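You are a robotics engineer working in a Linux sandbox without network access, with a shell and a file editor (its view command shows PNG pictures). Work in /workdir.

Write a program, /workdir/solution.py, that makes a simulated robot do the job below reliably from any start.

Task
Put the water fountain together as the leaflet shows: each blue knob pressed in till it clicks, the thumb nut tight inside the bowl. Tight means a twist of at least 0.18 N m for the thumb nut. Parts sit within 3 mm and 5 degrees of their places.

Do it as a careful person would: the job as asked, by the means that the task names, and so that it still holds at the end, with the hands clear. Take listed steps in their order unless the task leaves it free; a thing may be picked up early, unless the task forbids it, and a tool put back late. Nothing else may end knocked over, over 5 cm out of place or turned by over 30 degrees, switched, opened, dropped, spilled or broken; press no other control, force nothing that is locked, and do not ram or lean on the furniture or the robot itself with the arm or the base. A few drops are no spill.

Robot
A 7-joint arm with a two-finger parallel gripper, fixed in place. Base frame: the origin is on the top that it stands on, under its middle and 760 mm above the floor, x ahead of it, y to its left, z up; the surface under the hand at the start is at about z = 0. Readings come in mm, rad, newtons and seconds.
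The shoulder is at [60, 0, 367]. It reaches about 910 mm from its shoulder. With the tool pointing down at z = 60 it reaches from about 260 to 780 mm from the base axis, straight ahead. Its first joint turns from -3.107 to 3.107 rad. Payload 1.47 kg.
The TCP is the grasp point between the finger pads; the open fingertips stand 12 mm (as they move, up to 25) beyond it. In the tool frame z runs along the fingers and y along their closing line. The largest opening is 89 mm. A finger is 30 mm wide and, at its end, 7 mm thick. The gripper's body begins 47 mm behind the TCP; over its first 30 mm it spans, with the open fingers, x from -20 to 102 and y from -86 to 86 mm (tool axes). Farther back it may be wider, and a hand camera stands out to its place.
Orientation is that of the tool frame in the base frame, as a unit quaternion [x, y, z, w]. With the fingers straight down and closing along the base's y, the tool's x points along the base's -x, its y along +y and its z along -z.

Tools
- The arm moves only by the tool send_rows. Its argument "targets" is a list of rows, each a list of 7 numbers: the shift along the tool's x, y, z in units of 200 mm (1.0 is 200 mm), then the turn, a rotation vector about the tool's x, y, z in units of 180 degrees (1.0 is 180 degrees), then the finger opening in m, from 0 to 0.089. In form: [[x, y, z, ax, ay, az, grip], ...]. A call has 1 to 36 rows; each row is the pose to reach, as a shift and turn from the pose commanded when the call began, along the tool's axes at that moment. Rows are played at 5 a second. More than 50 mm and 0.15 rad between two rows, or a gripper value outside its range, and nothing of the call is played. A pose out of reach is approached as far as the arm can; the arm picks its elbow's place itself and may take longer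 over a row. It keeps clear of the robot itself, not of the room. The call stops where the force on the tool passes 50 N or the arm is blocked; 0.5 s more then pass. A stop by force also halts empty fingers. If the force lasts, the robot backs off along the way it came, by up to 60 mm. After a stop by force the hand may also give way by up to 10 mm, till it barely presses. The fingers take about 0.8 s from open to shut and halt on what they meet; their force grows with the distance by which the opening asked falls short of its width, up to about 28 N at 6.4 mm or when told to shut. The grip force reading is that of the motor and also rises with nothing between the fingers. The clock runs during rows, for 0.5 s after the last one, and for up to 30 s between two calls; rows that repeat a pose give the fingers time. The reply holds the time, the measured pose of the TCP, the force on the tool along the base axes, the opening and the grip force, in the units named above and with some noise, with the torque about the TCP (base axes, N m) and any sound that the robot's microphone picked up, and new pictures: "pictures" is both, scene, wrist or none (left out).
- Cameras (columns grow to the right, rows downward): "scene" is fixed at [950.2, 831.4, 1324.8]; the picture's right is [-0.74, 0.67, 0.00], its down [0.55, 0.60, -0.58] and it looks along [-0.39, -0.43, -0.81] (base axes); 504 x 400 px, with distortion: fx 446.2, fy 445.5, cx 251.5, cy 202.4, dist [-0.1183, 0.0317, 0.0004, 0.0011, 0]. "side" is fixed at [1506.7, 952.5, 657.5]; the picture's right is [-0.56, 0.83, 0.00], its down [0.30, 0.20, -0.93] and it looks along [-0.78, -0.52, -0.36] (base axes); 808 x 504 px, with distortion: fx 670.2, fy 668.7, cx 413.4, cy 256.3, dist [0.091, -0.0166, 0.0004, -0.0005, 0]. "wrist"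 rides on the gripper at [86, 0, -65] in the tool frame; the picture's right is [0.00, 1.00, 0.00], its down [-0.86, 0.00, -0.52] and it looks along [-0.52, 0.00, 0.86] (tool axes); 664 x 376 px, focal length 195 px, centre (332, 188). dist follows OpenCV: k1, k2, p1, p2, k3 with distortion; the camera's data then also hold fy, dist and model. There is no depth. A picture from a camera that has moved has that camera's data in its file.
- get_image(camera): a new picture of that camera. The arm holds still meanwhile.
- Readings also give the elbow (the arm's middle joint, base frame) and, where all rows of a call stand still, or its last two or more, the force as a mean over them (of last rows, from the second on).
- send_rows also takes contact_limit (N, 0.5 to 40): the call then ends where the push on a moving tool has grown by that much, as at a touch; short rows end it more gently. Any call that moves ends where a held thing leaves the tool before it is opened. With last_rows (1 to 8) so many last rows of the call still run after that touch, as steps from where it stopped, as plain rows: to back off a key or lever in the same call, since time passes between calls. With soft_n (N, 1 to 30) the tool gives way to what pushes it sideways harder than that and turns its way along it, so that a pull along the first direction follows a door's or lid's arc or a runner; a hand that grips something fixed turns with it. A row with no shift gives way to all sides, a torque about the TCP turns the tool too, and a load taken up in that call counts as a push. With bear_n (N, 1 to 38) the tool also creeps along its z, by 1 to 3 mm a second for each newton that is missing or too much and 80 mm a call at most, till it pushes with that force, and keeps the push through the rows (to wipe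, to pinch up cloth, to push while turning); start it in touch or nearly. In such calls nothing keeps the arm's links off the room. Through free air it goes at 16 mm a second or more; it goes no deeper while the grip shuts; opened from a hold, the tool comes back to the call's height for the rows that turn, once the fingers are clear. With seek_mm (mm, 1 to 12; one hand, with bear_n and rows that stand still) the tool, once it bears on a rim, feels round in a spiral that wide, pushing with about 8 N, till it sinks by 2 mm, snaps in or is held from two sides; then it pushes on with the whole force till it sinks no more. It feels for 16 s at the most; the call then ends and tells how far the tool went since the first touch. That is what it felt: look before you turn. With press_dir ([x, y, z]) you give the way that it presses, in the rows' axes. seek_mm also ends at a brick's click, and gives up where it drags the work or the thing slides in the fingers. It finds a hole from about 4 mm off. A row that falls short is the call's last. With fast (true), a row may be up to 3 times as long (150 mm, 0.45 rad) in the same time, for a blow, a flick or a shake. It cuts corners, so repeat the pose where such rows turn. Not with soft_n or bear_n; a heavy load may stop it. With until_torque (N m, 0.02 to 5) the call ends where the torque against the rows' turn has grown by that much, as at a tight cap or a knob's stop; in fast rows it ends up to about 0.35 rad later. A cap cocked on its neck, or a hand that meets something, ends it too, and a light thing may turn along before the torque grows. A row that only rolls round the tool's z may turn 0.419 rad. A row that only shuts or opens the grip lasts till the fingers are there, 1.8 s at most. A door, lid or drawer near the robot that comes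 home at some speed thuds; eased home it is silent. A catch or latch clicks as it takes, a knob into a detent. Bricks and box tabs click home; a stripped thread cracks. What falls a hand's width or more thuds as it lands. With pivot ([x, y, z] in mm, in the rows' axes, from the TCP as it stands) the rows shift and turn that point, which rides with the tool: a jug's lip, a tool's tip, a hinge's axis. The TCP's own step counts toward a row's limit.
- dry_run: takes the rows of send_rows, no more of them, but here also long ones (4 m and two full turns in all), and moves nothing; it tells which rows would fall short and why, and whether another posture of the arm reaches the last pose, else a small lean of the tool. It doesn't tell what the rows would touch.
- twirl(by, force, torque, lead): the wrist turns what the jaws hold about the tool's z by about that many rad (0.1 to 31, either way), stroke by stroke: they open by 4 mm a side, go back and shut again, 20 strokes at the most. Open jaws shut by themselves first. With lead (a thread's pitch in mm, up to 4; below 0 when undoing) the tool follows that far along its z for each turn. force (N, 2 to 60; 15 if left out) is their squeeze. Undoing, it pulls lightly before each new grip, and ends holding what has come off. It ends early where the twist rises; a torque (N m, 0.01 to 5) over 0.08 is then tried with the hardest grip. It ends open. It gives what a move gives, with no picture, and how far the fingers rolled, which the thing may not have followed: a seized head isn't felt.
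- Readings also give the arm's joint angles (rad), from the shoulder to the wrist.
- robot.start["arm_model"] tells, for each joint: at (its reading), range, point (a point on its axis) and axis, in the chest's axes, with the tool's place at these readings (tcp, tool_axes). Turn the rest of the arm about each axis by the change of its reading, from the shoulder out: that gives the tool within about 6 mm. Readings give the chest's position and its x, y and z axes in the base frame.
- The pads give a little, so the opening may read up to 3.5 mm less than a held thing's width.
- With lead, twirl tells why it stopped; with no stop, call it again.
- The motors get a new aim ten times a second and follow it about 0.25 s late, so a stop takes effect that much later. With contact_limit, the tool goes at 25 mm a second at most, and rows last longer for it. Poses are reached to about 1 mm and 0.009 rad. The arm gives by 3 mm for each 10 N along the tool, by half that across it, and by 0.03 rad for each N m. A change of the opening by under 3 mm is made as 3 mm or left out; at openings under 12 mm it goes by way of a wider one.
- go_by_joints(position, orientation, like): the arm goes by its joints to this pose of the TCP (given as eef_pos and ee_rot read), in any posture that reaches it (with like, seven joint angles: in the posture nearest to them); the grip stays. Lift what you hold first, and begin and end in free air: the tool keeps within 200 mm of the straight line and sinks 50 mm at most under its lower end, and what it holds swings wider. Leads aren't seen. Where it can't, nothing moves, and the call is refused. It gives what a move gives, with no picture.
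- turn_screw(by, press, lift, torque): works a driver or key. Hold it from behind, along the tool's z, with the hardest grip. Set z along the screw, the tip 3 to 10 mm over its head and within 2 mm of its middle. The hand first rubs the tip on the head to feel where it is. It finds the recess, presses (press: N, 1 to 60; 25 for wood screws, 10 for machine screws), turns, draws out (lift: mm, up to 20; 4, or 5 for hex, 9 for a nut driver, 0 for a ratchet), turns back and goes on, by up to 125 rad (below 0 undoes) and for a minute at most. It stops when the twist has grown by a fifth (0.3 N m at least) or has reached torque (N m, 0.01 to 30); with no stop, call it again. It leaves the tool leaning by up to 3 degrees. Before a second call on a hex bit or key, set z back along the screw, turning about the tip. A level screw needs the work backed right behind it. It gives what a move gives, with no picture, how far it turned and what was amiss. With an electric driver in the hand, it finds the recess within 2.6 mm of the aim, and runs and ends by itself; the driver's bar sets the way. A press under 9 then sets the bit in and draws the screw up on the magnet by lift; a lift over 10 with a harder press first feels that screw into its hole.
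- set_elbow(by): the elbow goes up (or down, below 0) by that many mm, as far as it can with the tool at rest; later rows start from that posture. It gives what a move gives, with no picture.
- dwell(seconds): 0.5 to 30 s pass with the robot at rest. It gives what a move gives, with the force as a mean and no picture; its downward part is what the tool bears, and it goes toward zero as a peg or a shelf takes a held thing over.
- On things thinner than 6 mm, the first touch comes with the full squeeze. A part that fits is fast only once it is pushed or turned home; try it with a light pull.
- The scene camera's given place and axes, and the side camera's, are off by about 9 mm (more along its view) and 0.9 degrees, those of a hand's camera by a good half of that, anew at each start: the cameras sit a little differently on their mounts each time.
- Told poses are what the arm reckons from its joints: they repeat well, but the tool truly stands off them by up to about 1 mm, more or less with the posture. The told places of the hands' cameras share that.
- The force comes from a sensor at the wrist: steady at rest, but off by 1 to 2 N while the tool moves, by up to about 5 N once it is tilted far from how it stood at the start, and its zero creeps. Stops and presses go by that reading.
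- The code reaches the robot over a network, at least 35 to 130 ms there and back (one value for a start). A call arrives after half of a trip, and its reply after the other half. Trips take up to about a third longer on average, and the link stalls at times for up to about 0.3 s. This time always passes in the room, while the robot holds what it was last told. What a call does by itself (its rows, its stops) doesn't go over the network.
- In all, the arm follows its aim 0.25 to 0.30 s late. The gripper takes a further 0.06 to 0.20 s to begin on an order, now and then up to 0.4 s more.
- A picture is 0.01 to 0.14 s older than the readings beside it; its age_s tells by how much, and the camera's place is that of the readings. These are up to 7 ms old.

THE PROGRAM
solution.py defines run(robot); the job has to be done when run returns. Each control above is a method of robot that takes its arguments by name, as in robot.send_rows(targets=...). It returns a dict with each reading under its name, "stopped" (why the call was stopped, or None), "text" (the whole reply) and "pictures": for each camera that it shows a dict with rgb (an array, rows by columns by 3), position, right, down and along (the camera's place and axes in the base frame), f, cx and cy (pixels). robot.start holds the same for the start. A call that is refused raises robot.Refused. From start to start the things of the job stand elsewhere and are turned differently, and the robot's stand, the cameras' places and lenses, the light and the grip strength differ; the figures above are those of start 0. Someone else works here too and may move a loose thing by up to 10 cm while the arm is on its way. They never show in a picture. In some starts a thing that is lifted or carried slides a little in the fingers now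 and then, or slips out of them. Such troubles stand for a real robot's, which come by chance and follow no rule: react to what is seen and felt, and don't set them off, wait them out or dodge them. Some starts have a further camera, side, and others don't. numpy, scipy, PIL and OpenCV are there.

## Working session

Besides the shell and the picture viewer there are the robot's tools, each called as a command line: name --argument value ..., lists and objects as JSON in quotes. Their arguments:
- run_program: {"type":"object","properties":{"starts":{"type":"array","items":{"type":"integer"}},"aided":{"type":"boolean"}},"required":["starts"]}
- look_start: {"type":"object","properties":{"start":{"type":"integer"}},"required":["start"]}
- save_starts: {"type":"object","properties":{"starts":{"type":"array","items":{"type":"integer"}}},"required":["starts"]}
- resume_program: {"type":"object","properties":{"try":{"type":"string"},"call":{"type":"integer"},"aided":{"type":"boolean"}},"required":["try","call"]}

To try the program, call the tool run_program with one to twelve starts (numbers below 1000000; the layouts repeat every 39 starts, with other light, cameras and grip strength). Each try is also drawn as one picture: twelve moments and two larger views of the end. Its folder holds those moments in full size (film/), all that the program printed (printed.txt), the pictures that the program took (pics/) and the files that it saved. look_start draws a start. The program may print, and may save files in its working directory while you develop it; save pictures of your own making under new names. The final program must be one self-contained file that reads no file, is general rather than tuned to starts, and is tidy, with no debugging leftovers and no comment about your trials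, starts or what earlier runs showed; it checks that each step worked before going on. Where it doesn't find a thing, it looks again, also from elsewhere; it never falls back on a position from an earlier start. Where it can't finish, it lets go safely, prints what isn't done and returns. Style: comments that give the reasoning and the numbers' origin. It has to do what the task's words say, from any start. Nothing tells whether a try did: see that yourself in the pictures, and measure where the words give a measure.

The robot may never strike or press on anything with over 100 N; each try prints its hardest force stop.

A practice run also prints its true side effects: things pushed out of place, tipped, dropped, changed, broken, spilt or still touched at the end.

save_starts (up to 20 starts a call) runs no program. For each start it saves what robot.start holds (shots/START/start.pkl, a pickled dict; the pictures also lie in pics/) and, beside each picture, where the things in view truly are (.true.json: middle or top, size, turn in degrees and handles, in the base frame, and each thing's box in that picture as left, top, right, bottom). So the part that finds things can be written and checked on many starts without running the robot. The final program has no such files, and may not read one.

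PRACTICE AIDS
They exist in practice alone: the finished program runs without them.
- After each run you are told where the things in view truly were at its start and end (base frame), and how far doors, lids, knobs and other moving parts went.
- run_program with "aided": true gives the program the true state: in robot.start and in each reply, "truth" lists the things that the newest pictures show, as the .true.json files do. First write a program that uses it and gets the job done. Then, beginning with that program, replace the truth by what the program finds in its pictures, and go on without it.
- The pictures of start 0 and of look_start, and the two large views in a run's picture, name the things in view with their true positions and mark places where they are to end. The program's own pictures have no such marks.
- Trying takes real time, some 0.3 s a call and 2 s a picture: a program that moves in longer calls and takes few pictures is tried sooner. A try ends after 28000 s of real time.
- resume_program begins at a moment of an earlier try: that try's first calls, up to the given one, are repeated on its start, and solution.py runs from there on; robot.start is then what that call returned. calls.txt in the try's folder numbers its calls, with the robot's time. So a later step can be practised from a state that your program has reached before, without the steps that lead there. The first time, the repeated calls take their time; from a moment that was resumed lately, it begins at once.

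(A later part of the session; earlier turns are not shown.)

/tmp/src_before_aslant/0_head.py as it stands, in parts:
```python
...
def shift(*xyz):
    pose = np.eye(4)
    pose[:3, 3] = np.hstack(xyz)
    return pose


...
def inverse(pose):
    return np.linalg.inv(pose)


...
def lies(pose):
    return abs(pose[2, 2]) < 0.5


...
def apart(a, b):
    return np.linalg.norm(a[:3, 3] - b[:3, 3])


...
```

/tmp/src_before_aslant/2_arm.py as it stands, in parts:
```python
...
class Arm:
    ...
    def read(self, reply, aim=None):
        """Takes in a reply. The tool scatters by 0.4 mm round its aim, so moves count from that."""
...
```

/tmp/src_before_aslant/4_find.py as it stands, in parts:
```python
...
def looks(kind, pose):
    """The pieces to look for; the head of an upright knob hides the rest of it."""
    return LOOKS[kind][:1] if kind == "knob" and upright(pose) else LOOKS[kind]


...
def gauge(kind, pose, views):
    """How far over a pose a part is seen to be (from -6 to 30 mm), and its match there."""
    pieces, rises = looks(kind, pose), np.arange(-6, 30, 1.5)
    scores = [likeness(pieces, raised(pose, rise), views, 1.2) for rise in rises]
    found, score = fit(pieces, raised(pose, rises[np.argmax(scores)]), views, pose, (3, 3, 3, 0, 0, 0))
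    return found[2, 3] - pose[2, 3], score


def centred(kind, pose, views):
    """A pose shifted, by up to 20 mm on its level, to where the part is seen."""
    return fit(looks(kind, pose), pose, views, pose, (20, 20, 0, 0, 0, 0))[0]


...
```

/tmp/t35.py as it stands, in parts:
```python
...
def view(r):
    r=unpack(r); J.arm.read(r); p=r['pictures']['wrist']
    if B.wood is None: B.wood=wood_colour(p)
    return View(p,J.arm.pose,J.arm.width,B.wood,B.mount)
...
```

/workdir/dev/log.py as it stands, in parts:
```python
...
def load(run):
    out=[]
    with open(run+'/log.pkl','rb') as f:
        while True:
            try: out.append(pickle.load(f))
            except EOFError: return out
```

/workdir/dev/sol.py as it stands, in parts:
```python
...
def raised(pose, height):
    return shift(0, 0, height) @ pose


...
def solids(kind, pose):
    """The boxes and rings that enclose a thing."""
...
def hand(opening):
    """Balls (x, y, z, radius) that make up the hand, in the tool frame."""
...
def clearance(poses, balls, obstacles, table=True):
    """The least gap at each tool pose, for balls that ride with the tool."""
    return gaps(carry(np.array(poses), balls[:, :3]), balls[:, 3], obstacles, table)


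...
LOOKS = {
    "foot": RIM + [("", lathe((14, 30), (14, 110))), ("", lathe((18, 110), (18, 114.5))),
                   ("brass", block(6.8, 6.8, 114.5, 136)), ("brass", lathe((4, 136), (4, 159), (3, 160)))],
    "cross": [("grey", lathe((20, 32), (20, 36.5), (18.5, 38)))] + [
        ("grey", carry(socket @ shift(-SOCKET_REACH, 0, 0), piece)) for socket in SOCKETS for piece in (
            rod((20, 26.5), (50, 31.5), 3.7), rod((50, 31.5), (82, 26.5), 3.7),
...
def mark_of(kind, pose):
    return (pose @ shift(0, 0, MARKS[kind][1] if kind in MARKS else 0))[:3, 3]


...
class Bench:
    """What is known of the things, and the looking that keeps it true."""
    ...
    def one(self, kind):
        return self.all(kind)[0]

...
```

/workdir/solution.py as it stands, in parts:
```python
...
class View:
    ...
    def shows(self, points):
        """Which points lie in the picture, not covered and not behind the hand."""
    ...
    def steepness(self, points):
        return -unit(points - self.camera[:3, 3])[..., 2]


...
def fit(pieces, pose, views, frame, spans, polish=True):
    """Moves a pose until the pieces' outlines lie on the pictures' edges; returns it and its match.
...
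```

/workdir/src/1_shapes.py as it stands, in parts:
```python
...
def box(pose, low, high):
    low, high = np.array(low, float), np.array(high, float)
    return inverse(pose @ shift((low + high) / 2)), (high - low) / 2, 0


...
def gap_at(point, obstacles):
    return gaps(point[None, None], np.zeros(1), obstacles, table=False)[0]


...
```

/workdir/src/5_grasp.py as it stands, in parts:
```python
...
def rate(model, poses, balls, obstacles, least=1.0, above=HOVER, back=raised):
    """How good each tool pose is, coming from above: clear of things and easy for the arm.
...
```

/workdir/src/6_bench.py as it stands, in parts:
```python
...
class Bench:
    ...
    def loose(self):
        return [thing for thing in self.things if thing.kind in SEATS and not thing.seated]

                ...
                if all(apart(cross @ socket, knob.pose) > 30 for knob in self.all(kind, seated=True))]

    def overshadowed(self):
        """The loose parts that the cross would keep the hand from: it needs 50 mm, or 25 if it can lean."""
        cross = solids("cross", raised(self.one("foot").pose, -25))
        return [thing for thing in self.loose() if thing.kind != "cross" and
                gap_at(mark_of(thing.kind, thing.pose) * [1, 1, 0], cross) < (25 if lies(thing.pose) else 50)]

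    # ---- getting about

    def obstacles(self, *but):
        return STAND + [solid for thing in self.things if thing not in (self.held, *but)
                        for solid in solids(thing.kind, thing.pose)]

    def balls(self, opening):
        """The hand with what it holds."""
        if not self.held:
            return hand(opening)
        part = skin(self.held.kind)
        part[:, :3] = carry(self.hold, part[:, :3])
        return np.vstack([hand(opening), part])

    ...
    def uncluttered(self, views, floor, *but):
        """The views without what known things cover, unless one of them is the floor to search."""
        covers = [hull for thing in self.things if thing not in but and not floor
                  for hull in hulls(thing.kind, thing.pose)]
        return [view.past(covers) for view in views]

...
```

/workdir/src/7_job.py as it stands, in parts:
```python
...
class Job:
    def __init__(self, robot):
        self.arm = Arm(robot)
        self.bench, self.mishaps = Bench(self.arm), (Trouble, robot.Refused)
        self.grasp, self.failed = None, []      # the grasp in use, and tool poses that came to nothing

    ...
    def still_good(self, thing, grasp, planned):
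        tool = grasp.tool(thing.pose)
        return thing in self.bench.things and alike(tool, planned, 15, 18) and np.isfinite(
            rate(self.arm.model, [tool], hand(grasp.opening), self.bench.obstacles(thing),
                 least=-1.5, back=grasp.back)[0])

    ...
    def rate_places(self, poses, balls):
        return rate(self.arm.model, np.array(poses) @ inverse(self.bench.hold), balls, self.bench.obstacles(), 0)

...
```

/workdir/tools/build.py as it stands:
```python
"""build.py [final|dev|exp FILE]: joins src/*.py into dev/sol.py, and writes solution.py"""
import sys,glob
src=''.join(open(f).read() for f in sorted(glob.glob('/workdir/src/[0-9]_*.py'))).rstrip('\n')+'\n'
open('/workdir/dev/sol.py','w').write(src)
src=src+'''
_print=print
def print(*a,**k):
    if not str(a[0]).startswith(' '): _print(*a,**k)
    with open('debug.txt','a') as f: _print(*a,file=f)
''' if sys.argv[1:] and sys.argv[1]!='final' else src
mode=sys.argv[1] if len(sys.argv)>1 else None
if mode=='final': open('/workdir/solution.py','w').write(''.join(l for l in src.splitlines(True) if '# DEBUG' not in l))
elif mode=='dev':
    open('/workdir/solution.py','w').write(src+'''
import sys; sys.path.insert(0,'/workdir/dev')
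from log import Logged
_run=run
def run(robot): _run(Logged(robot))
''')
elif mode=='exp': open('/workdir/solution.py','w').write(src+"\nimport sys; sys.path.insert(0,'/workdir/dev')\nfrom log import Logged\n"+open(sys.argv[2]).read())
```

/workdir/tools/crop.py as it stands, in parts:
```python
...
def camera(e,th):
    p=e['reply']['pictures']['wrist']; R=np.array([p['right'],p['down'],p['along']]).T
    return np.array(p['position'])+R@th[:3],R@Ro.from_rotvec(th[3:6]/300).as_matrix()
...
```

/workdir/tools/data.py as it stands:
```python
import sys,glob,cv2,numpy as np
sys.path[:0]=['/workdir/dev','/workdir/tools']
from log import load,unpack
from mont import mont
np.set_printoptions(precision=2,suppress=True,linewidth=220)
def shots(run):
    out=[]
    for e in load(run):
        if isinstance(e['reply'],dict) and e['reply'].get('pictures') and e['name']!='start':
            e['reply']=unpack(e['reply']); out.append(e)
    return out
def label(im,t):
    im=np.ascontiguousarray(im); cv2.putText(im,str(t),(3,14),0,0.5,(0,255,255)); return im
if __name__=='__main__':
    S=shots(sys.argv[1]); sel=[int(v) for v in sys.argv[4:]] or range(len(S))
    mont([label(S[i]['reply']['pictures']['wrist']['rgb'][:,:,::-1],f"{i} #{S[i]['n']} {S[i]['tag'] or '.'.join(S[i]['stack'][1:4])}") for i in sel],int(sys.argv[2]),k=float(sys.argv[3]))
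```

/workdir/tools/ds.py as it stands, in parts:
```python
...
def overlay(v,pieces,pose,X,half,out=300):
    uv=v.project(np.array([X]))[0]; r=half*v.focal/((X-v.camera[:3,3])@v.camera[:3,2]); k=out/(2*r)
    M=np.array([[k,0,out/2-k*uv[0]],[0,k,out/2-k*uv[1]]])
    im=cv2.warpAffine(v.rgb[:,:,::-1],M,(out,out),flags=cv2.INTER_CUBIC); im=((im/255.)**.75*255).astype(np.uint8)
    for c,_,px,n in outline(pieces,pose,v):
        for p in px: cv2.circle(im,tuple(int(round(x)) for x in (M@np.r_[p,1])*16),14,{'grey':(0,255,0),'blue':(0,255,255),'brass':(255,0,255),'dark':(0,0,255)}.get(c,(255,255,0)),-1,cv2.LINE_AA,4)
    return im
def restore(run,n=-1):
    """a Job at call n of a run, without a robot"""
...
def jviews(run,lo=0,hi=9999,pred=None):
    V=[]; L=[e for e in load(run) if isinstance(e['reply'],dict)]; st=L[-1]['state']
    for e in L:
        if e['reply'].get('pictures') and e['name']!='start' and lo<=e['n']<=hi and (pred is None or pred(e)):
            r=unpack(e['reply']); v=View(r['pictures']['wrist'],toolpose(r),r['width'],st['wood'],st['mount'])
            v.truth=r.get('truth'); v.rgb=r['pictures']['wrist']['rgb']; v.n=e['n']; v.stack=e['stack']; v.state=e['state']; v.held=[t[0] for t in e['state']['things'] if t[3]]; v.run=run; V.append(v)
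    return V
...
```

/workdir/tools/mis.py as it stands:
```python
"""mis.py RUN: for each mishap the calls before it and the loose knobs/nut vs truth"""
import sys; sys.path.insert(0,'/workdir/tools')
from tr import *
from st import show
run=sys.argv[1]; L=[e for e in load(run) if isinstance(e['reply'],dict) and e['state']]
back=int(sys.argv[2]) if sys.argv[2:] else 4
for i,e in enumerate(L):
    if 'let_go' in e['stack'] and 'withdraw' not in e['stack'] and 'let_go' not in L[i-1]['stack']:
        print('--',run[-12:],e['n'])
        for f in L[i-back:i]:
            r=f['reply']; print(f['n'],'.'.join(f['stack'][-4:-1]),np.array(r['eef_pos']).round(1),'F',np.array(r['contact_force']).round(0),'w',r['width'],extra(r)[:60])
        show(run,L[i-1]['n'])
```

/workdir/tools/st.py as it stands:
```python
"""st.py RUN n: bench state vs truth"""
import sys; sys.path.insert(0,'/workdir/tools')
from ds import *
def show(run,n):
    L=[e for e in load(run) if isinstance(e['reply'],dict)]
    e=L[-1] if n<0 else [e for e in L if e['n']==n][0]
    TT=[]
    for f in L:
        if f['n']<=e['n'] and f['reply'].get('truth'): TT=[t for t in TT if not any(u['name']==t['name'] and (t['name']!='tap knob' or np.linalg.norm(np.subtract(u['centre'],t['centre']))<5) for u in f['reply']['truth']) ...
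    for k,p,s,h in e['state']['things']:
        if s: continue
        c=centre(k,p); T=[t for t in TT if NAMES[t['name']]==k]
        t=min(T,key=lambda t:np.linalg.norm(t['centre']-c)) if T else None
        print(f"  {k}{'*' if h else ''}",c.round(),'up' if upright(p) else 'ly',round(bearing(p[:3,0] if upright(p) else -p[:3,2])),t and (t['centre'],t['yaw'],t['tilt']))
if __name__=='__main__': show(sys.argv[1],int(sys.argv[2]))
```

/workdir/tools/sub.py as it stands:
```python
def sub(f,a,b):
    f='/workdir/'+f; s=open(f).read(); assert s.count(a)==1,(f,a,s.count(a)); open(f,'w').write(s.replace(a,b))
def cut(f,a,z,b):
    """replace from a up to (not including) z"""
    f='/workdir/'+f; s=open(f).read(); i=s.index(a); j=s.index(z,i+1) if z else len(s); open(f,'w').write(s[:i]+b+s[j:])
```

View /workdir/runs/043_start444/film.png

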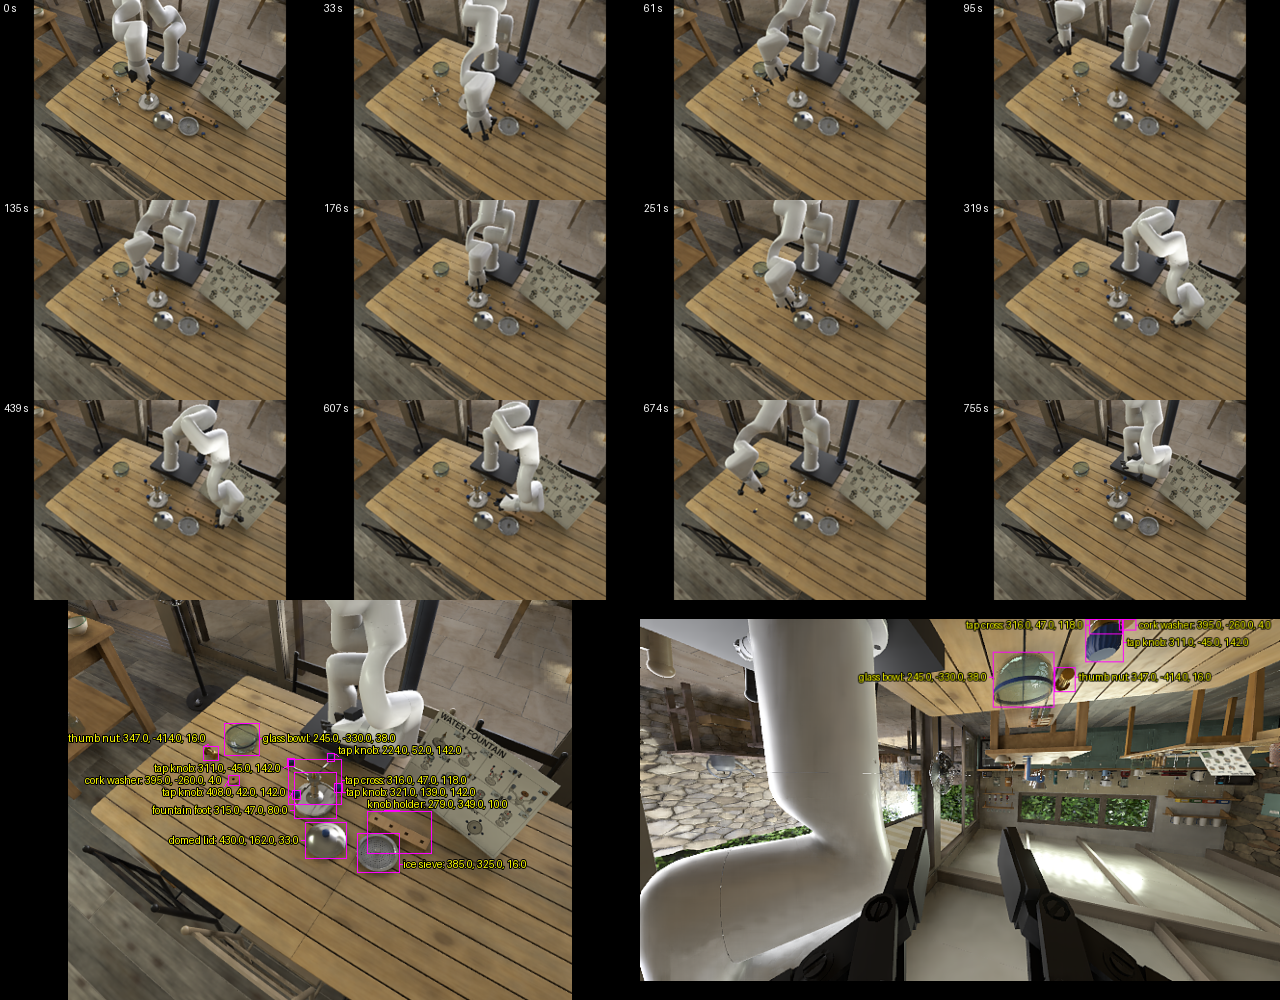

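run_program --starts '[444,451,452,453,454,455]' --aided true

```text
start 444: the program ran to its end; ended at 1120 s after 577 calls; force stops 0; side effects: none; picture: runs/044_start444/film.png
truly, at the start (base frame, mm): fountain foot middle [361.0, 6.0, 80.0], turned 88.0 degrees; tap cross middle [447.0, -217.0, 19.0], turned 148.0 degrees; cork washer middle [395.0, -260.0, 4.0], turned 92.0 degrees; glass bowl middle [245.0, -330.0, 38.0], turned 90.0 degrees; ice sieve middle [385.0, 325.0, 16.0], turned 90.0 degrees; domed lid middle [430.0, 162.0, 33.0], turned 90.0 degrees; tap knob middle [254.0, 213.0, 12.0], turned -16.0 degrees; tap knob middle [333.0, 153.0, 12.0], turned -49.0 degrees; tap knob middle [390.0, 431.0, 12.0], turned 34.0 degrees; tap knob middle [286.0, 471.0, 12.0], turned -136.0 degrees; thumb nut middle [347.0, -414.0, 16.0], turned 176.0 degrees
truly, at the end (base frame, mm): fountain foot middle [361.0, 6.0, 80.0], turned 88.0 degrees; tap cross middle [361.0, 6.0, 118.0], turned 178.0 degrees; cork washer middle [360.0, 6.0, 141.0], turned 177.0 degrees; glass bowl middle [361.0, 8.0, 182.0], turned -154.0 degrees; ice sieve middle [361.0, 7.0, 220.0], turned 43.0 degrees; domed lid middle [361.0, 6.0, 248.0], turned 73.0 degrees; tap knob middle [365.0, 98.0, 142.0], turned -2.0 degrees; tap knob middle [453.0, 3.0, 142.0], turned -13.0 degrees; tap knob middle [358.0, -86.0, 142.0], turned -15.0 degrees; tap knob middle [269.0, 9.0, 142.0], turned 118.0 degrees; thumb nut middle [361.0, 6.0, 174.0], turned -69.0 degrees
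With the knob: the fingers did not get round the knob.
With the nut: a part slipped out of the fingers.
The fountain is put together.

start 451: the program ran to its end; ended at 1214 s after 658 calls; force stops 0; side effects: none; picture: runs/044_start451/film.png
truly, at the start (base frame, mm): fountain foot middle [378.0, 100.0, 80.0], turned 86.0 degrees; tap cross middle [473.0, -104.0, 19.0], turned 161.0 degrees; cork washer middle [390.0, -275.0, 4.0], turned 20.0 degrees; glass bowl middle [245.0, -230.0, 38.0], turned 90.0 degrees; ice sieve middle [385.0, 425.0, 16.0], turned 90.0 degrees; domed lid middle [430.0, 262.0, 33.0], turned 90.0 degrees; tap knob middle [293.0, 226.0, 12.0], turned -59.0 degrees; tap knob middle [404.0, 531.0, 12.0], turned 130.0 degrees; tap knob middle [340.0, 328.0, 12.0], turned 2.0 degrees; tap knob middle [290.0, 299.0, 12.0], turned -176.0 degrees; thumb nut middle [289.0, -333.0, 16.0], turned 79.0 degrees
truly, at the end (base frame, mm): fountain foot middle [378.0, 100.0, 80.0], turned 86.0 degrees; tap cross middle [378.0, 99.0, 118.0], turned 175.0 degrees; cork washer middle [377.0, 99.0, 141.0], turned 103.0 degrees; glass bowl middle [377.0, 99.0, 182.0], turned -142.0 degrees; ice sieve middle [377.0, 98.0, 220.0], turned 42.0 degrees; domed lid middle [377.0, 98.0, 248.0], turned 65.0 degrees; tap knob middle [385.0, 191.0, 142.0], turned 26.0 degrees; tap knob middle [370.0, 7.0, 142.0], turned -43.0 degrees; tap knob middle [286.0, 106.0, 142.0], turned 77.0 degrees; tap knob middle [469.0, 92.0, 142.0], turned 175.0 degrees; thumb nut middle [378.0, 100.0, 174.0], turned -176.0 degrees
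With the knob: a part slipped out of the fingers.
With the knob: a part slipped out of the fingers.
With the nut: a part slipped out of the fingers.
With the lid: a part slipped out of the fingers.
The fountain is put together.

start 452: the program ran to its end; ended at 850 s after 418 calls; force stops 0; side effects: none; picture: runs/044_start452/film.png
truly, at the start (base frame, mm): fountain foot middle [386.0, 97.0, 80.0], turned 87.0 degrees; tap cross middle [421.0, -124.0, 19.0], turned 133.0 degrees; cork washer middle [389.0, -334.0, 4.0], turned 95.0 degrees; glass bowl middle [245.0, -230.0, 38.0], turned 90.0 degrees; ice sieve middle [379.0, 422.0, 16.0], turned 96.0 degrees; domed lid middle [430.0, 262.0, 33.0], turned 90.0 degrees; tap knob middle [261.0, 249.0, 12.0], turned 54.0 degrees; tap knob middle [336.0, 241.0, 12.0], turned -8.0 degrees; tap knob middle [347.0, 579.0, 12.0], turned 158.0 degrees; tap knob middle [262.0, 589.0, 12.0], turned 106.0 degrees; thumb nut middle [317.0, -382.0, 16.0], turned 4.0 degrees; knob holder middle [260.0, 440.0, 10.0], turned 180.0 degrees; leaflet middle [84.0, 572.0, 133.0], turned 80.0 degrees
truly, at the end (base frame, mm): fountain foot middle [386.0, 97.0, 80.0], turned 87.0 degrees; tap cross middle [386.0, 97.0, 118.0], turned 177.0 degrees; cork washer middle [386.0, 96.0, 141.0], turned -165.0 degrees; glass bowl middle [386.0, 97.0, 182.0], turned -138.0 degrees; ice sieve middle [385.0, 96.0, 220.0], turned 48.0 degrees; domed lid middle [385.0, 96.0, 248.0], turned 87.0 degrees; tap knob middle [294.0, 102.0, 142.0], turned 86.0 degrees; tap knob middle [478.0, 92.0, 142.0], turned -35.0 degrees; tap knob middle [391.0, 189.0, 142.0], turned 27.0 degrees; tap knob middle [381.0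, 5.0, 142.0], turned -48.0 degrees; thumb nut middle [386.0, 97.0, 174.0], turned 56.0 degrees
The fountain is put together.

start 453: the program ran to its end; ended at 1055 s after 519 calls; force stops 0; side effects: none; picture: runs/044_start453/film.png
truly, at the start (base frame, mm): fountain foot middle [338.0, 58.0, 80.0], turned 91.0 degrees; tap cross middle [381.0, -157.0, 19.0], turned 134.0 degrees; cork washer middle [328.0, -299.0, 4.0], turned 103.0 degrees; glass bowl middle [195.0, -212.0, 38.0], turned 90.0 degrees; ice sieve middle [335.0, 375.0, 16.0], turned 90.0 degrees; domed lid middle [374.0, 221.0, 33.0], turned 90.0 degrees; tap knob middle [303.0, 476.0, 12.0], turned -49.0 degrees; tap knob middle [234.0, 162.0, 12.0], turned 0.0 degrees; tap knob middle [254.0, 394.0, 12.0], turned -77.0 degrees; tap knob middle [254.0, 484.0, 12.0], turned -120.0 degrees; thumb nut middle [302.0, -436.0, 16.0], turned -12.0 degrees
truly, at the end (base frame, mm): fountain foot middle [339.0, 57.0, 80.0], turned 91.0 degrees; tap cross middle [338.0, 57.0, 118.0], turned -179.0 degrees; cork washer middle [338.0, 57.0, 141.0], turned -151.0 degrees; glass bowl middle [338.0, 57.0, 182.0], turned -150.0 degrees; ice sieve middle [339.0, 57.0, 220.0], turned 44.0 degrees; domed lid middle [339.0, 57.0, 248.0], turned 91.0 degrees; tap knob middle [430.0, 59.0, 142.0], turned -36.0 degrees; tap knob middle [340.0, -35.0, 142.0], turned -30.0 degrees; tap knob middle [246.0, 56.0, 142.0], turned 94.0 degrees; tap knob middle [337.0, 149.0, 142.0], turned 47.0 degrees; thumb nut middle [339.0, 57.0, 174.0], turned 33.0 degrees
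The fountain is put together.

start 454: the program ran to its end; ended at 987 s after 469 calls; force stops 0; side effects: none; picture: runs/044_start454/film.png
truly, at the start (base frame, mm): fountain foot middle [344.0, 50.0, 80.0], turned 92.0 degrees; tap cross middle [389.0, -160.0, 19.0], turned 139.0 degrees; cork washer middle [239.0, -399.0, 4.0], turned 97.0 degrees; glass bowl middle [195.0, -280.0, 38.0], turned 90.0 degrees; ice sieve middle [328.0, 379.0, 16.0], turned 90.0 degrees; domed lid middle [332.0, 218.0, 33.0], turned 85.0 degrees; tap knob middle [205.0, 522.0, 12.0], turned -173.0 degrees; tap knob middle [352.0, 493.0, 12.0], turned 129.0 degrees; tap knob middle [204.0, 145.0, 12.0], turned -5.0 degrees; tap knob middle [309.0, 511.0, 12.0], turned 45.0 degrees; thumb nut middle [319.0, -353.0, 16.0], turned -63.0 degrees
truly, at the end (base frame, mm): fountain foot middle [345.0, 50.0, 80.0], turned 92.0 degrees; tap cross middle [345.0, 50.0, 118.0], turned -178.0 degrees; cork washer middle [344.0, 50.0, 141.0], turned -113.0 degrees; glass bowl middle [344.0, 51.0, 182.0], turned -164.0 degrees; ice sieve middle [344.0, 51.0, 220.0], turned 47.0 degrees; domed lid middle [343.0, 51.0, 248.0], turned 56.0 degrees; tap knob middle [348.0, -42.0, 142.0], turned -14.0 degrees; tap knob middle [437.0, 53.0, 142.0], turned 4.0 degrees; tap knob middle [253.0, 47.0, 142.0], turned 31.0 degrees; tap knob middle [342.0, 142.0, 142.0], turned 65.0 degrees; thumb nut middle [345.0, 50.0, 174.0], turned 46.0 degrees
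The fountain is put together.

start 455: the program ran to its end; ended at 1084 s after 569 calls; force stops 0; side effects: none; picture: runs/044_start455/film.png
truly, at the start (base frame, mm): fountain foot middle [392.0, 197.0, 80.0], turned 86.0 degrees; tap cross middle [415.0, 0.0, 19.0], turned 135.0 degrees; cork washer middle [349.0, -202.0, 4.0], turned 128.0 degrees; glass bowl middle [268.0, -50.0, 38.0], turned 78.0 degrees; ice sieve middle [385.0, 525.0, 16.0], turned 90.0 degrees; domed lid middle [430.0, 362.0, 33.0], turned 90.0 degrees; tap knob middle [289.0, 647.0, 12.0], turned -73.0 degrees; tap knob middle [337.0, 362.0, 12.0], turned -51.0 degrees; tap knob middle [287.0, 351.0, 12.0], turned 45.0 degrees; tap knob middle [294.0, 473.0, 12.0], turned -119.0 degrees; thumb nut middle [310.0, -278.0, 16.0], turned 141.0 degrees
truly, at the end (base frame, mm): fountain foot middle [391.0, 198.0, 80.0], turned 86.0 degrees; tap cross middle [392.0, 197.0, 118.0], turned 176.0 degrees; cork washer middle [391.0, 197.0, 141.0], turned -115.0 degrees; glass bowl middle [392.0, 198.0, 182.0], turned 28.0 degrees; ice sieve middle [391.0, 198.0, 220.0], turned 57.0 degrees; domed lid middle [391.0, 198.0, 248.0], turned 104.0 degrees; tap knob middle [483.0, 190.0, 142.0], turned 69.0 degrees; tap knob middle [399.0, 289.0, 142.0], turned 86.0 degrees; tap knob middle [385.0, 106.0, 142.0], turned 11.0 degrees; tap knob middle [300.0, 205.0, 142.0], turned 55.0 degrees; thumb nut middle [391.0, 198.0, 174.0], turned -39.0 degrees
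The fountain is put together.
```

```bash
cd /workdir
python tools/mis.py runs/044_start444 8 | cut -c1-170 | head -40
```

```text
-- 044_start444 191
183 step.take.go [294.6 482.2 132.7] F [ 1. -0.  0.] w 34.4 
184 step.take.jaws [293.9 483.1 132.5] F [ 0. -0.  0.] w 34.4 
185 step.take.look [293.8 483.1 132.6] F [ 0. -0.  0.] w 34.4 
186 step.take.line [294.8 481.6 133.4] F [ 0. -0.  0.] w 34.4 
187 step.take.line [295.2 481.7  62.6] F [ 0. -0.  0.] w 34.4 
188 step.take.look [295.2 481.8  63. ] F [ 0. -0.  0.] w 34.4 
189 step.take.line [295.3 481.8  62.9] F [ 0. -0.  0.] w 34.4 
190 step.take.line [295.  482.   43.4] F [-0. -0.  1.] w 34.4 stopped in row 10: the force on the tool changed by as much 
  leaflet [149. 459.  -0.] up 74 ([56.0, 485.0, 133.0], 73.0, 0)
  lid [430. 163.  33.] up 0 ([430.0, 162.0, 33.0], 90.0, 0)
  bowl [ 245. -329.   38.] up 0 ([245.0, -330.0, 38.0], 90.0, 0)
  sieve [386. 325.  16.] up 0 ([385.0, 325.0, 16.0], 90.0, 0)
  nut [ 348. -402.   25.] ly 125 ([347.0, -414.0, 16.0], 176.0, 93)
  holder [280. 351.  10.] up 90 ([279.0, 350.0, 10.0], 180.0, 0)
  washer [ 395. -259.    4.] up 0 ([395.0, -260.0, 4.0], 92.0, 0)
  knob [286. 472.  11.] ly -135 ([286.0, 471.0, 12.0], -136.0, 90)
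-- 044_start444 380
372 step.take.line [ 348.7 -385.7   30.3] F [ 1. -1.  1.] w 40.8 
373 step.take.jaws [ 348.8 -385.7   30.3] F [ 1. -0.  1.] w 30.0 
374 step.<genexpr>.line [ 348.4 -385.9   64.9] F [ 0. -1. -0.] w 30.0 
375 step.<genexpr>.line [ 348.1 -385.8  134.5] F [ 0. -0. -0.] w 30.0 
376 lay_down.lower.go [ 366.3 -446.   162.9] F [ 0. -1. -0.] w 30.0 
377 lay_down.lower.go [ 372.4 -460.7  174.3] F [ 0. -1.  0.] w 30.0 
378 lay_down.lower.go [ 383.8 -433.8  168. ] F [ 1. -1. -0.] w 30.0 
379 lay_down.lower.go [ 405.3 -383.6  157.5] F [0. 0. 0.] w 0.0 heard: thud | stopped: the held thing left the tool; the com
  leaflet [149. 459.  -0.] up 74 ([56.0, 485.0, 133.0], 73.0, 0)
  lid [431. 163.  33.] up 0 ([430.0, 162.0, 33.0], 90.0, 0)
  sieve [385. 326.  16.] up 0 ([385.0, 325.0, 16.0], 90.0, 0)
  nut* [ 347. -412.   16.] ly -94 ([413.0, -485.0, 16.0], -169.0, 93)
  holder [280. 351.  10.] up 91 ([279.0, 350.0, 10.0], 180.0, 0)
```

```bash
cd /workdir && cat > /tmp/u9.py <<'EOF'
import sys; sys.path.insert(0,'/workdir/tools')
from ds import *
run='/workdir/runs/044_start444'
J=restore(run,189); B=J.bench
L=[e for e in load(run) if isinstance(e['reply'],dict)]
print([e for e in L if e['n']==190][0]['reply']['text'][:700])
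J2=restore(run,190); T=J2.arm.pose
for t in B.things:
    print(t.kind,t.pose[:3,3].round(1),clearance([T,raised(T,-5),raised(T,-15)],hand(34.4),solids(t.kind,t.pose),False).round(1))
V=jviews(run,185,188)
ims=[]
for v in V:
    k=[t for t in B.things if t.kind=='knob' and np.linalg.norm(t.pose[:2,3]-(286,471))<30][0]
    im=overlay(v,LOOKS['holder'],B.one('holder').pose,mark_of('knob',k.pose),60,500); ims.append(im)
cv2.imwrite('/tmp/o.png',np.hstack(ims))
EOF
python /tmp/u9.py
```

```text
t: 324.2
eef_pos: [295.0, 482.0, 43.4]
ee_rot: [-0.383, 0.923, -0.015, -0.033]
contact_force: [-0.1, -0.4, 1.0]
moment: [0.03, 0.03, 0.0]
width: 34.4
finger_force: 0.1
joint angles: [1.054, 0.735, 0.059, 1.869, -0.035, 0.606, -2.8]
elbow: [173.9, 206.0, 548.9]
joints allow a turn about the tool's z of: [6.283, -0.873]
chest position: [0.0, -0.0, 367.0]
chest axes: [[1.0, 0.0, 0.0], [0.0, 1.0, 0.0], [0.0, 0.0, 1.0]]
stopped in row 10: the force on the tool changed by as much as was asked; the commanded pose now lies on the row's line, as far along as the tool got
leaflet [149.2 458.7  -0. ] [97.4 95.2 91. ]
foot [361.5   6.9   0. ] [inf inf inf]
lid [430.2 163.3   0. ] [inf inf inf]
cross [361.5   6.9  99. ] [inf inf inf]
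bowl [ 245.2 -329.5    0. ] [inf inf inf]
sieve [385.6 325.4   0. ] [83.5 79.8 72.8]
nut [ 348.1 -402.5   49. ] [inf inf inf]
holder [279.7 350.6   0. ] [ 0.2 -0.6 -0.6]
washer [ 395.4 -258.7   -0. ] [inf inf inf]
knob [365.8  98.8 125. ] [inf inf inf]
knob [357.2 -85.  125. ] [inf inf inf]
knob [453.4   2.6 125. ] [inf inf inf]
knob [273.5 460.   11.3] [7.2 5.8 5.6]
```

View /tmp/o.png

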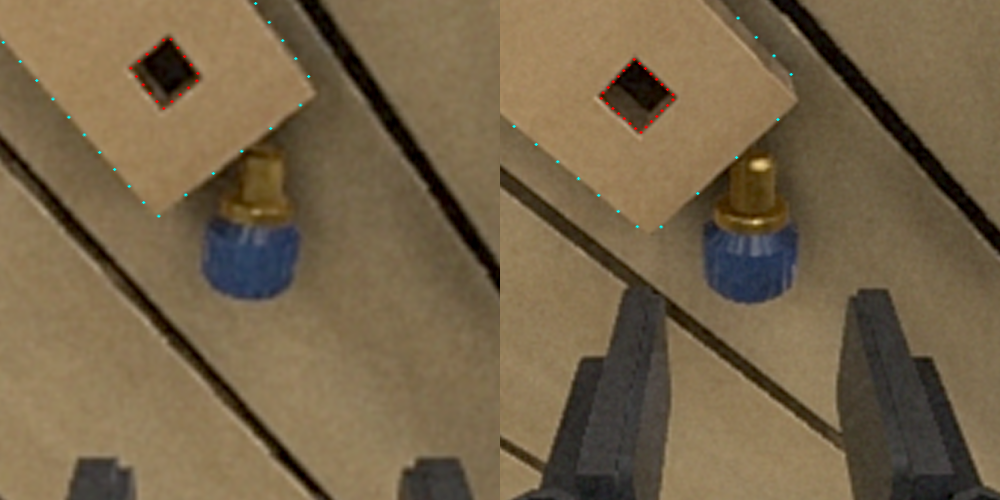

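```bash
cd /workdir && sed -i 's/least=-1.5, back=grasp.back/least=-0.3, back=grasp.back/' src/7_job.py && cat > /tmp/sl.py <<'EOF'
import sys; sys.path.insert(0,'/workdir/tools')
from ds import *
N=0
for run in sorted(glob.glob('/workdir/runs/0[234]*_start*')):
    try: L=[e for e in load(run) if isinstance(e['reply'],dict)]
    except Exception as x: continue
    if len(L)<200: continue
    N+=1; out=[]
    for a,e in zip(L,L[1:]):
        r=e['reply']
        st=e.get('state') or {}
        held=[t[0] for t in st.get('things',[]) if t[3]]
        if held and ('left the tool' in r['text'] or (r['width']<1 and a['reply']['width']>2)) and 'snap' not in r['text']:
            foot=[t[1] for t in st['things'] if t[0]=='foot'][0]
            out.append(f"{held[0]} r{np.linalg.norm(np.array(r['eef_pos'][:2])-foot[:2,3]):.0f} z{r['eef_pos'][2]:.0f} {str(e['stack']).split('.')[-3:] if isinstance(e['stack'],str) else e['stack'][-3]}")
    if out: print(run[-12:],out)
print(N)
EOF
python /tmp/sl.py 2>&1 | cut -c1-230
```

```text
020_start119 ['cross r0 z229 lower', 'knob r103 z208 lower', 'washer r1 z222 lower']
020_start129 ['cross r0 z230 lower', 'knob r501 z226 line', 'knob r106 z206 lower', 'washer r1 z222 lower']
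021_start130 ['washer r0 z222 lower', 'bowl r62 z277 lower']
021_start137 ['washer r0 z222 lower', 'bowl r62 z276 lower']
022_start209 ['nut r367 z88 step']
024_start214 ['knob r453 z136 step']
025_start237 ['knob r160 z223 lower']
025_start240 ['knob r495 z118 step', 'nut r453 z134 step']
025_start242 ['knob r482 z233 travel']
025_start249 ['cross r238 z140 step', 'sieve r323 z142 step']
026_start251 ['nut r403 z145 step']
027_start264 ['cross r260 z126 step']
027_start265 ['nut r501 z141 lower']
027_start266 ['knob r481 z223 travel', 'nut r452 z135 step']
027_start267 ['knob r257 z117 step', 'knob r167 z134 step']
027_start268 ['nut r420 z133 lower']
028_start266 ['knob r233 z135 step']
028_start269 ['nut r459 z115 step']
030_start266 ['lid r175 z156 step']
030_start303 ['washer r540 z130 step', 'nut r417 z133 lower']
034_start314 ['cross r208 z122 step']
034_start320 ['knob r425 z89 step', 'knob r478 z93 step']
039_start399 ['knob r503 z134 let_go']
039_start400 ['knob r436 z124 step', 'nut r481 z104 step', 'lid r165 z140 step']
039_start401 ['knob r457 z136 step', 'nut r1 z212 fasten', 'nut r1 z212 tighten', 'nut r1 z213 fasten', 'nut r0 z212 tighten', 'nut r1 z211 fasten', 'nut r1 z212 tighten', 'nut r1 z213 fasten', 'nut r1 z211 tighten', 'nut r1 z212 
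041_start414 ['sieve r304 z191 let_go', 'sieve r305 z107 step']
044_start444 ['nut r393 z158 lower']
044_start451 ['knob r422 z131 <genexpr>', 'knob r215 z79 <genexpr>', 'nut r406 z144 lower', 'lid r173 z176 <genexpr>']
84
```

```bash
cd /workdir; python tools/build.py >/dev/null; awk 'length>108 && !/# DEBUG/ {print FILENAME": "FNR": "length}' src/*.py | wc -l;  awk '!/# DEBUG/{if(length>m)m=length}END{print m}' src/*.py; awk 'length>100 && !/# DEBUG/' src/*.py | wc -l; python -m pyflakes dev/sol.py 2>&1 | head
```

```text
14
116
83
python3.13: No module named pyflakes
```

```bash
cd /workdir && awk 'length>108 && !/# DEBUG/ {print FILENAME":"FNR": "$0}' src/*.py; grep -n DEBUG src/*.py | cut -c1-80; python - <<'EOF'
import ast,re,collections
src=''.join(l for l in open('/workdir/dev/sol.py') if '# DEBUG' not in l)
t=ast.parse(src)
names=collections.Counter(re.findall(r'\w+',re.sub(r'#.*','',src)))
for n in ast.walk(t):
    if isinstance(n,(ast.FunctionDef,ast.ClassDef)) and names[n.name]<2: print('unused def',n.name)
    if isinstance(n,ast.FunctionDef):
        st={x.id for x in ast.walk(n) if isinstance(x,ast.Name) and isinstance(x.ctx,ast.Store)}|{a.arg for a in n.args.args}
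        ld={x.id for x in ast.walk(n) if isinstance(x,ast.Name) and isinstance(x.ctx,ast.Load)}
        if st-ld-{'_','self'}: print(n.name,st-ld)
for n in t.body:
    if isinstance(n,ast.Assign):
        for x in ast.walk(n.targets[0]):
            if isinstance(x,ast.Name) and names[x.id]<2: print('unused',x.id)
EOF
```

```text
src/0_head.py:76:     return apart(a, b) < distance and (a[:3, :3].T @ b[:3, :3]).trace() > 1 + 2 * np.cos(np.radians(degrees))
src/1_shapes.py:26:     return inverse(pose @ shift(0, 0, (bottom + top) / 2)), np.array([radius - mean, (top - bottom) / 2]), mean
src/2_arm.py:166:             across = np.vstack([np.linspace(corners[0], middle, 13), np.linspace(middle, corners[1], 13)[1:]])
src/4_find.py:103:             tries.append(fit(looks(kind, pose), pose, views, shift(place, 0), spans, polish=False) + (period,))
src/4_find.py:141:     return sorted(seeing, key=lambda view: (view.camera[2, 3] - place[2]) / view.steepness(point)[0] ** 4)[:2]
src/4_find.py:153:         masks = [((aside < 5) & (across < 98), (np.abs(aside - 16) < 4) & (across < 98)) for aside in asides]
src/5_grasp.py:16:     def __init__(self, pose, tips, yaw, width, tilt=0.0, play=7.0, penalty=0.0, narrowest=None, back=raised):
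src/6_bench.py:31: UNKNOWN = [box(np.eye(4), (-100, -700, 0), (800, 900, 165)), box(np.eye(4), (-100, 230, 0), (180, 900, 240))]
src/6_bench.py:73:                 gap_at(mark_of(thing.kind, thing.pose) * [1, 1, 0], cross) < (25 if lies(thing.pose) else 50)]
src/6_bench.py:305:             plain = view.steepness(mark)[0] > 0.7 and self.uncluttered([view], thing.floor, thing)[0].shows(mark)[0]
src/7_job.py:61:         for other in sorted(bench.loose(), key=lambda other: min(apart(other.pose, t.pose) for t in things)):
src/7_job.py:108:         return rate(self.arm.model, np.array(poses) @ inverse(self.bench.hold), balls, self.bench.obstacles(), 0)
src/7_job.py:143:             for pose, score in zip(poses, self.rate_places(poses, bench.balls(self.grasp.opening)) - rank / 3):
src/7_job.py:274:             (seen, score), aside = gauge(thing.kind, seat, views), apart(centred(thing.kind, seat, views), seat)
src/4_find.py:117:    print(" pitch", round(np.degrees(np.arcsin(found[2, 2]))),
src/6_bench.py:180:            if kind in WIDE: print(" on seat", kind, seat[:2,
src/6_bench.py:238:        print(" foot", np.round(pose[:2, 3] - place[:2], 1), 
src/6_bench.py:248:        print(" sockets", round(score, 2), np.round(pose[:2, 
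src/6_bench.py:291:        print(" near", thing.kind, np.round([likeness(pieces,
src/7_job.py:178:        print(" over", kind, round(reckoned, 1), round(seen, 1)
src/7_job.py:204:                if self.arm.clicked: print(" snap", newtons)   
src/7_job.py:223:        print(" twists", np.round(twists, 2))      # DEBUG
src/7_job.py:235:        print(" pull", arm.force.round(1), arm.pose[2, 3].round
src/7_job.py:256:            print(" twirled", arm.joints.round(2), arm.pose[2, 
src/7_job.py:275:            print(" released", round(seen, 1), round(score, 2),
src/7_job.py:289:            print(" replan", kind)      # DEBUG
```

```bash
cd /workdir && cat > /tmp/e4.py <<'EOF'
import sys; sys.path.insert(0,'/workdir/tools')
from sub import *
sub('src/0_head.py','''    return apart(a, b) < distance and (a[:3, :3].T @ b[:3, :3]).trace() > 1 + 2 * np.cos(np.radians(degrees))
''','''    cosine = ((a[:3, :3].T @ b[:3, :3]).trace() - 1) / 2
    return apart(a, b) < distance and cosine > np.cos(np.radians(degrees))
''')
sub('src/1_shapes.py','''    return inverse(pose @ shift(0, 0, (bottom + top) / 2)), np.array([radius - mean, (top - bottom) / 2]), mean
''','''    half = np.array([radius - mean, (top - bottom) / 2])
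    return inverse(pose @ shift(0, 0, (bottom + top) / 2)), half, mean
''')
sub('src/2_arm.py','''np.vstack([np.linspace(corners[0], middle, 13), np.linspace(middle, corners[1], 13)[1:]])
''','''np.vstack([np.linspace(corners[0], middle, 13),
                                np.linspace(middle, corners[1], 13)[1:]])
''')
sub('src/4_find.py','''            tries.append(fit(looks(kind, pose), pose, views, shift(place, 0), spans, polish=False) + (period,))
''','''            pose, score = fit(looks(kind, pose), pose, views, shift(place, 0), spans, polish=False)
            tries.append((pose, score, period))
''')
sub('src/4_find.py','''    return sorted(seeing, key=lambda view: (view.camera[2, 3] - place[2]) / view.steepness(point)[0] ** 4)[:2]
''','''    seeing.sort(key=lambda view: (view.camera[2, 3] - place[2]) / view.steepness(point)[0] ** 4)
    return seeing[:2]
''')
sub('src/4_find.py','''(np.abs(aside - 16) < 4) & (across < 98)) for aside in asides]
''','''(np.abs(aside - 16) < 4) & (across < 98))
                 for aside in asides]
''')
sub('src/5_grasp.py','''play=7.0, penalty=0.0, narrowest=None, back=raised):''','''play=7.0, penalty=0.0,
                 narrowest=None, back=raised):''')
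sub('src/6_bench.py','''(800, 900, 165)), box(''','''(800, 900, 165)),
           box(''')
cut('src/6_bench.py','    def overshadowed(self):','    # ---- getting about','''    def overshadowed(self):
        """The loose parts that the cross would keep the hand from: it needs 50 mm, or 25 leaning."""
        shadow = solids("cross", raised(self.one("foot").pose, -25))    # its arms level with the table
        return [thing for thing in self.loose() if thing.kind != "cross" and gap_at(
            mark_of(thing.kind, thing.pose) * [1, 1, 0], shadow) < (25 if lies(thing.pose) else 50)]

''')
sub('src/6_bench.py','''            plain = view.steepness(mark)[0] > 0.7 and self.uncluttered([view], thing.floor, thing)[0].shows(mark)[0]
''','''            plain = (view.steepness(mark)[0] > 0.7
                     and self.uncluttered([view], thing.floor, thing)[0].shows(mark)[0])
''')
f='src/7_job.py'
sub(f,'''        for other in sorted(bench.loose(), key=lambda other: min(apart(other.pose, t.pose) for t in things)):
''','''        others = bench.loose()
        others.sort(key=lambda other: min(apart(other.pose, thing.pose) for thing in things))
        for other in others:
''')
sub(f,'''        return rate(self.arm.model, np.array(poses) @ inverse(self.bench.hold), balls, self.bench.obstacles(), 0)
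''','''        tools = np.array(poses) @ inverse(self.bench.hold)
        return rate(self.arm.model, tools, balls, self.bench.obstacles(), least=0)
''')
sub(f,'''            for pose, score in zip(poses, self.rate_places(poses, bench.balls(self.grasp.opening)) - rank / 3):
''','''            scores = self.rate_places(poses, bench.balls(self.grasp.opening)) - rank / 3
            for pose, score in zip(poses, scores):
''')
sub(f,'''            (seen, score), aside = gauge(thing.kind, seat, views), apart(centred(thing.kind, seat, views), seat)
''','''            seen, score = gauge(thing.kind, seat, views)
            aside = apart(centred(thing.kind, seat, views), seat)
''')
sub(f,'''        self.bench, self.mishaps = Bench(self.arm), (Trouble, robot.Refused)
''','''        self.bench = Bench(self.arm)
        # A picture that shows nothing of use leaves a fit without data, which is a mishap too.
        self.mishaps = Trouble, robot.Refused, ValueError, IndexError, cv2.error
''')
EOF
python /tmp/e4.py && python tools/build.py final && python -c "import ast;ast.parse(open('solution.py').read())" && wc solution.py && grep -n -i "debug\|trial\|start [0-9]\|open(\|import" solution.py
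```

```text
 1667 10949 84404 solution.py
7:import collections
8:import copy
9:import itertools
10:import re
12:import cv2
13:import numpy as np
14:from scipy.spatial.transform import Rotation
605:    def contrast(self, trials, blur):
606:        """For each trial move, how much more of the colour lies inside than outside."""
607:        pixels, aside = self.pixels + np.tensordot(trials, self.rates, 1), self.outward * (1.5 * blur + 0.5)
630:def match(edges, trials, blur):
631:    """The mean contrast at each trial move, about 0.5 to 1 for a part that is there.
636:    scores = [sum(e.contrast(trials, blur) for e in group) / (sum(len(e.pixels) for e in group) + 4)
638:    return np.mean(scores, 0) if scores else np.zeros(len(trials))
645:TRIALS = np.vstack([np.zeros(6), np.random.default_rng(0).uniform(-1, 1, (3000, 6))])
654:    trials = TRIALS[:int(min(len(TRIALS), 8 ** np.count_nonzero(spans)))] * spans
663:        moved += scale * trials[match(edges(), scale * trials, blur).argmax()]
```

```bash
cd /workdir && sed -i 's/For each trial move/For each guessed move/; s/at each trial move/at each guessed move/; s/\btrials\b/guesses/g; s/\bTRIALS\b/GUESSES/g' src/3_see.py && python - <<'EOF'
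import sys; sys.path.insert(0,'/workdir/tools')
from sub import *
sub('src/3_see.py','''        pixels, aside = self.pixels + np.tensordot(guesses, self.rates, 1), self.outward * (1.5 * blur + 0.5)
''','''        pixels = self.pixels + np.tensordot(guesses, self.rates, 1)
        aside = self.outward * (1.5 * blur + 0.5)
''')
EOF
grep -n -i "trial" src/*.py; python tools/build.py final; awk 'length>108' solution.py | wc -l; md5sum solution.py
```

```text
0
ee76c430d9525c8de4991723c58dc698  solution.py
```

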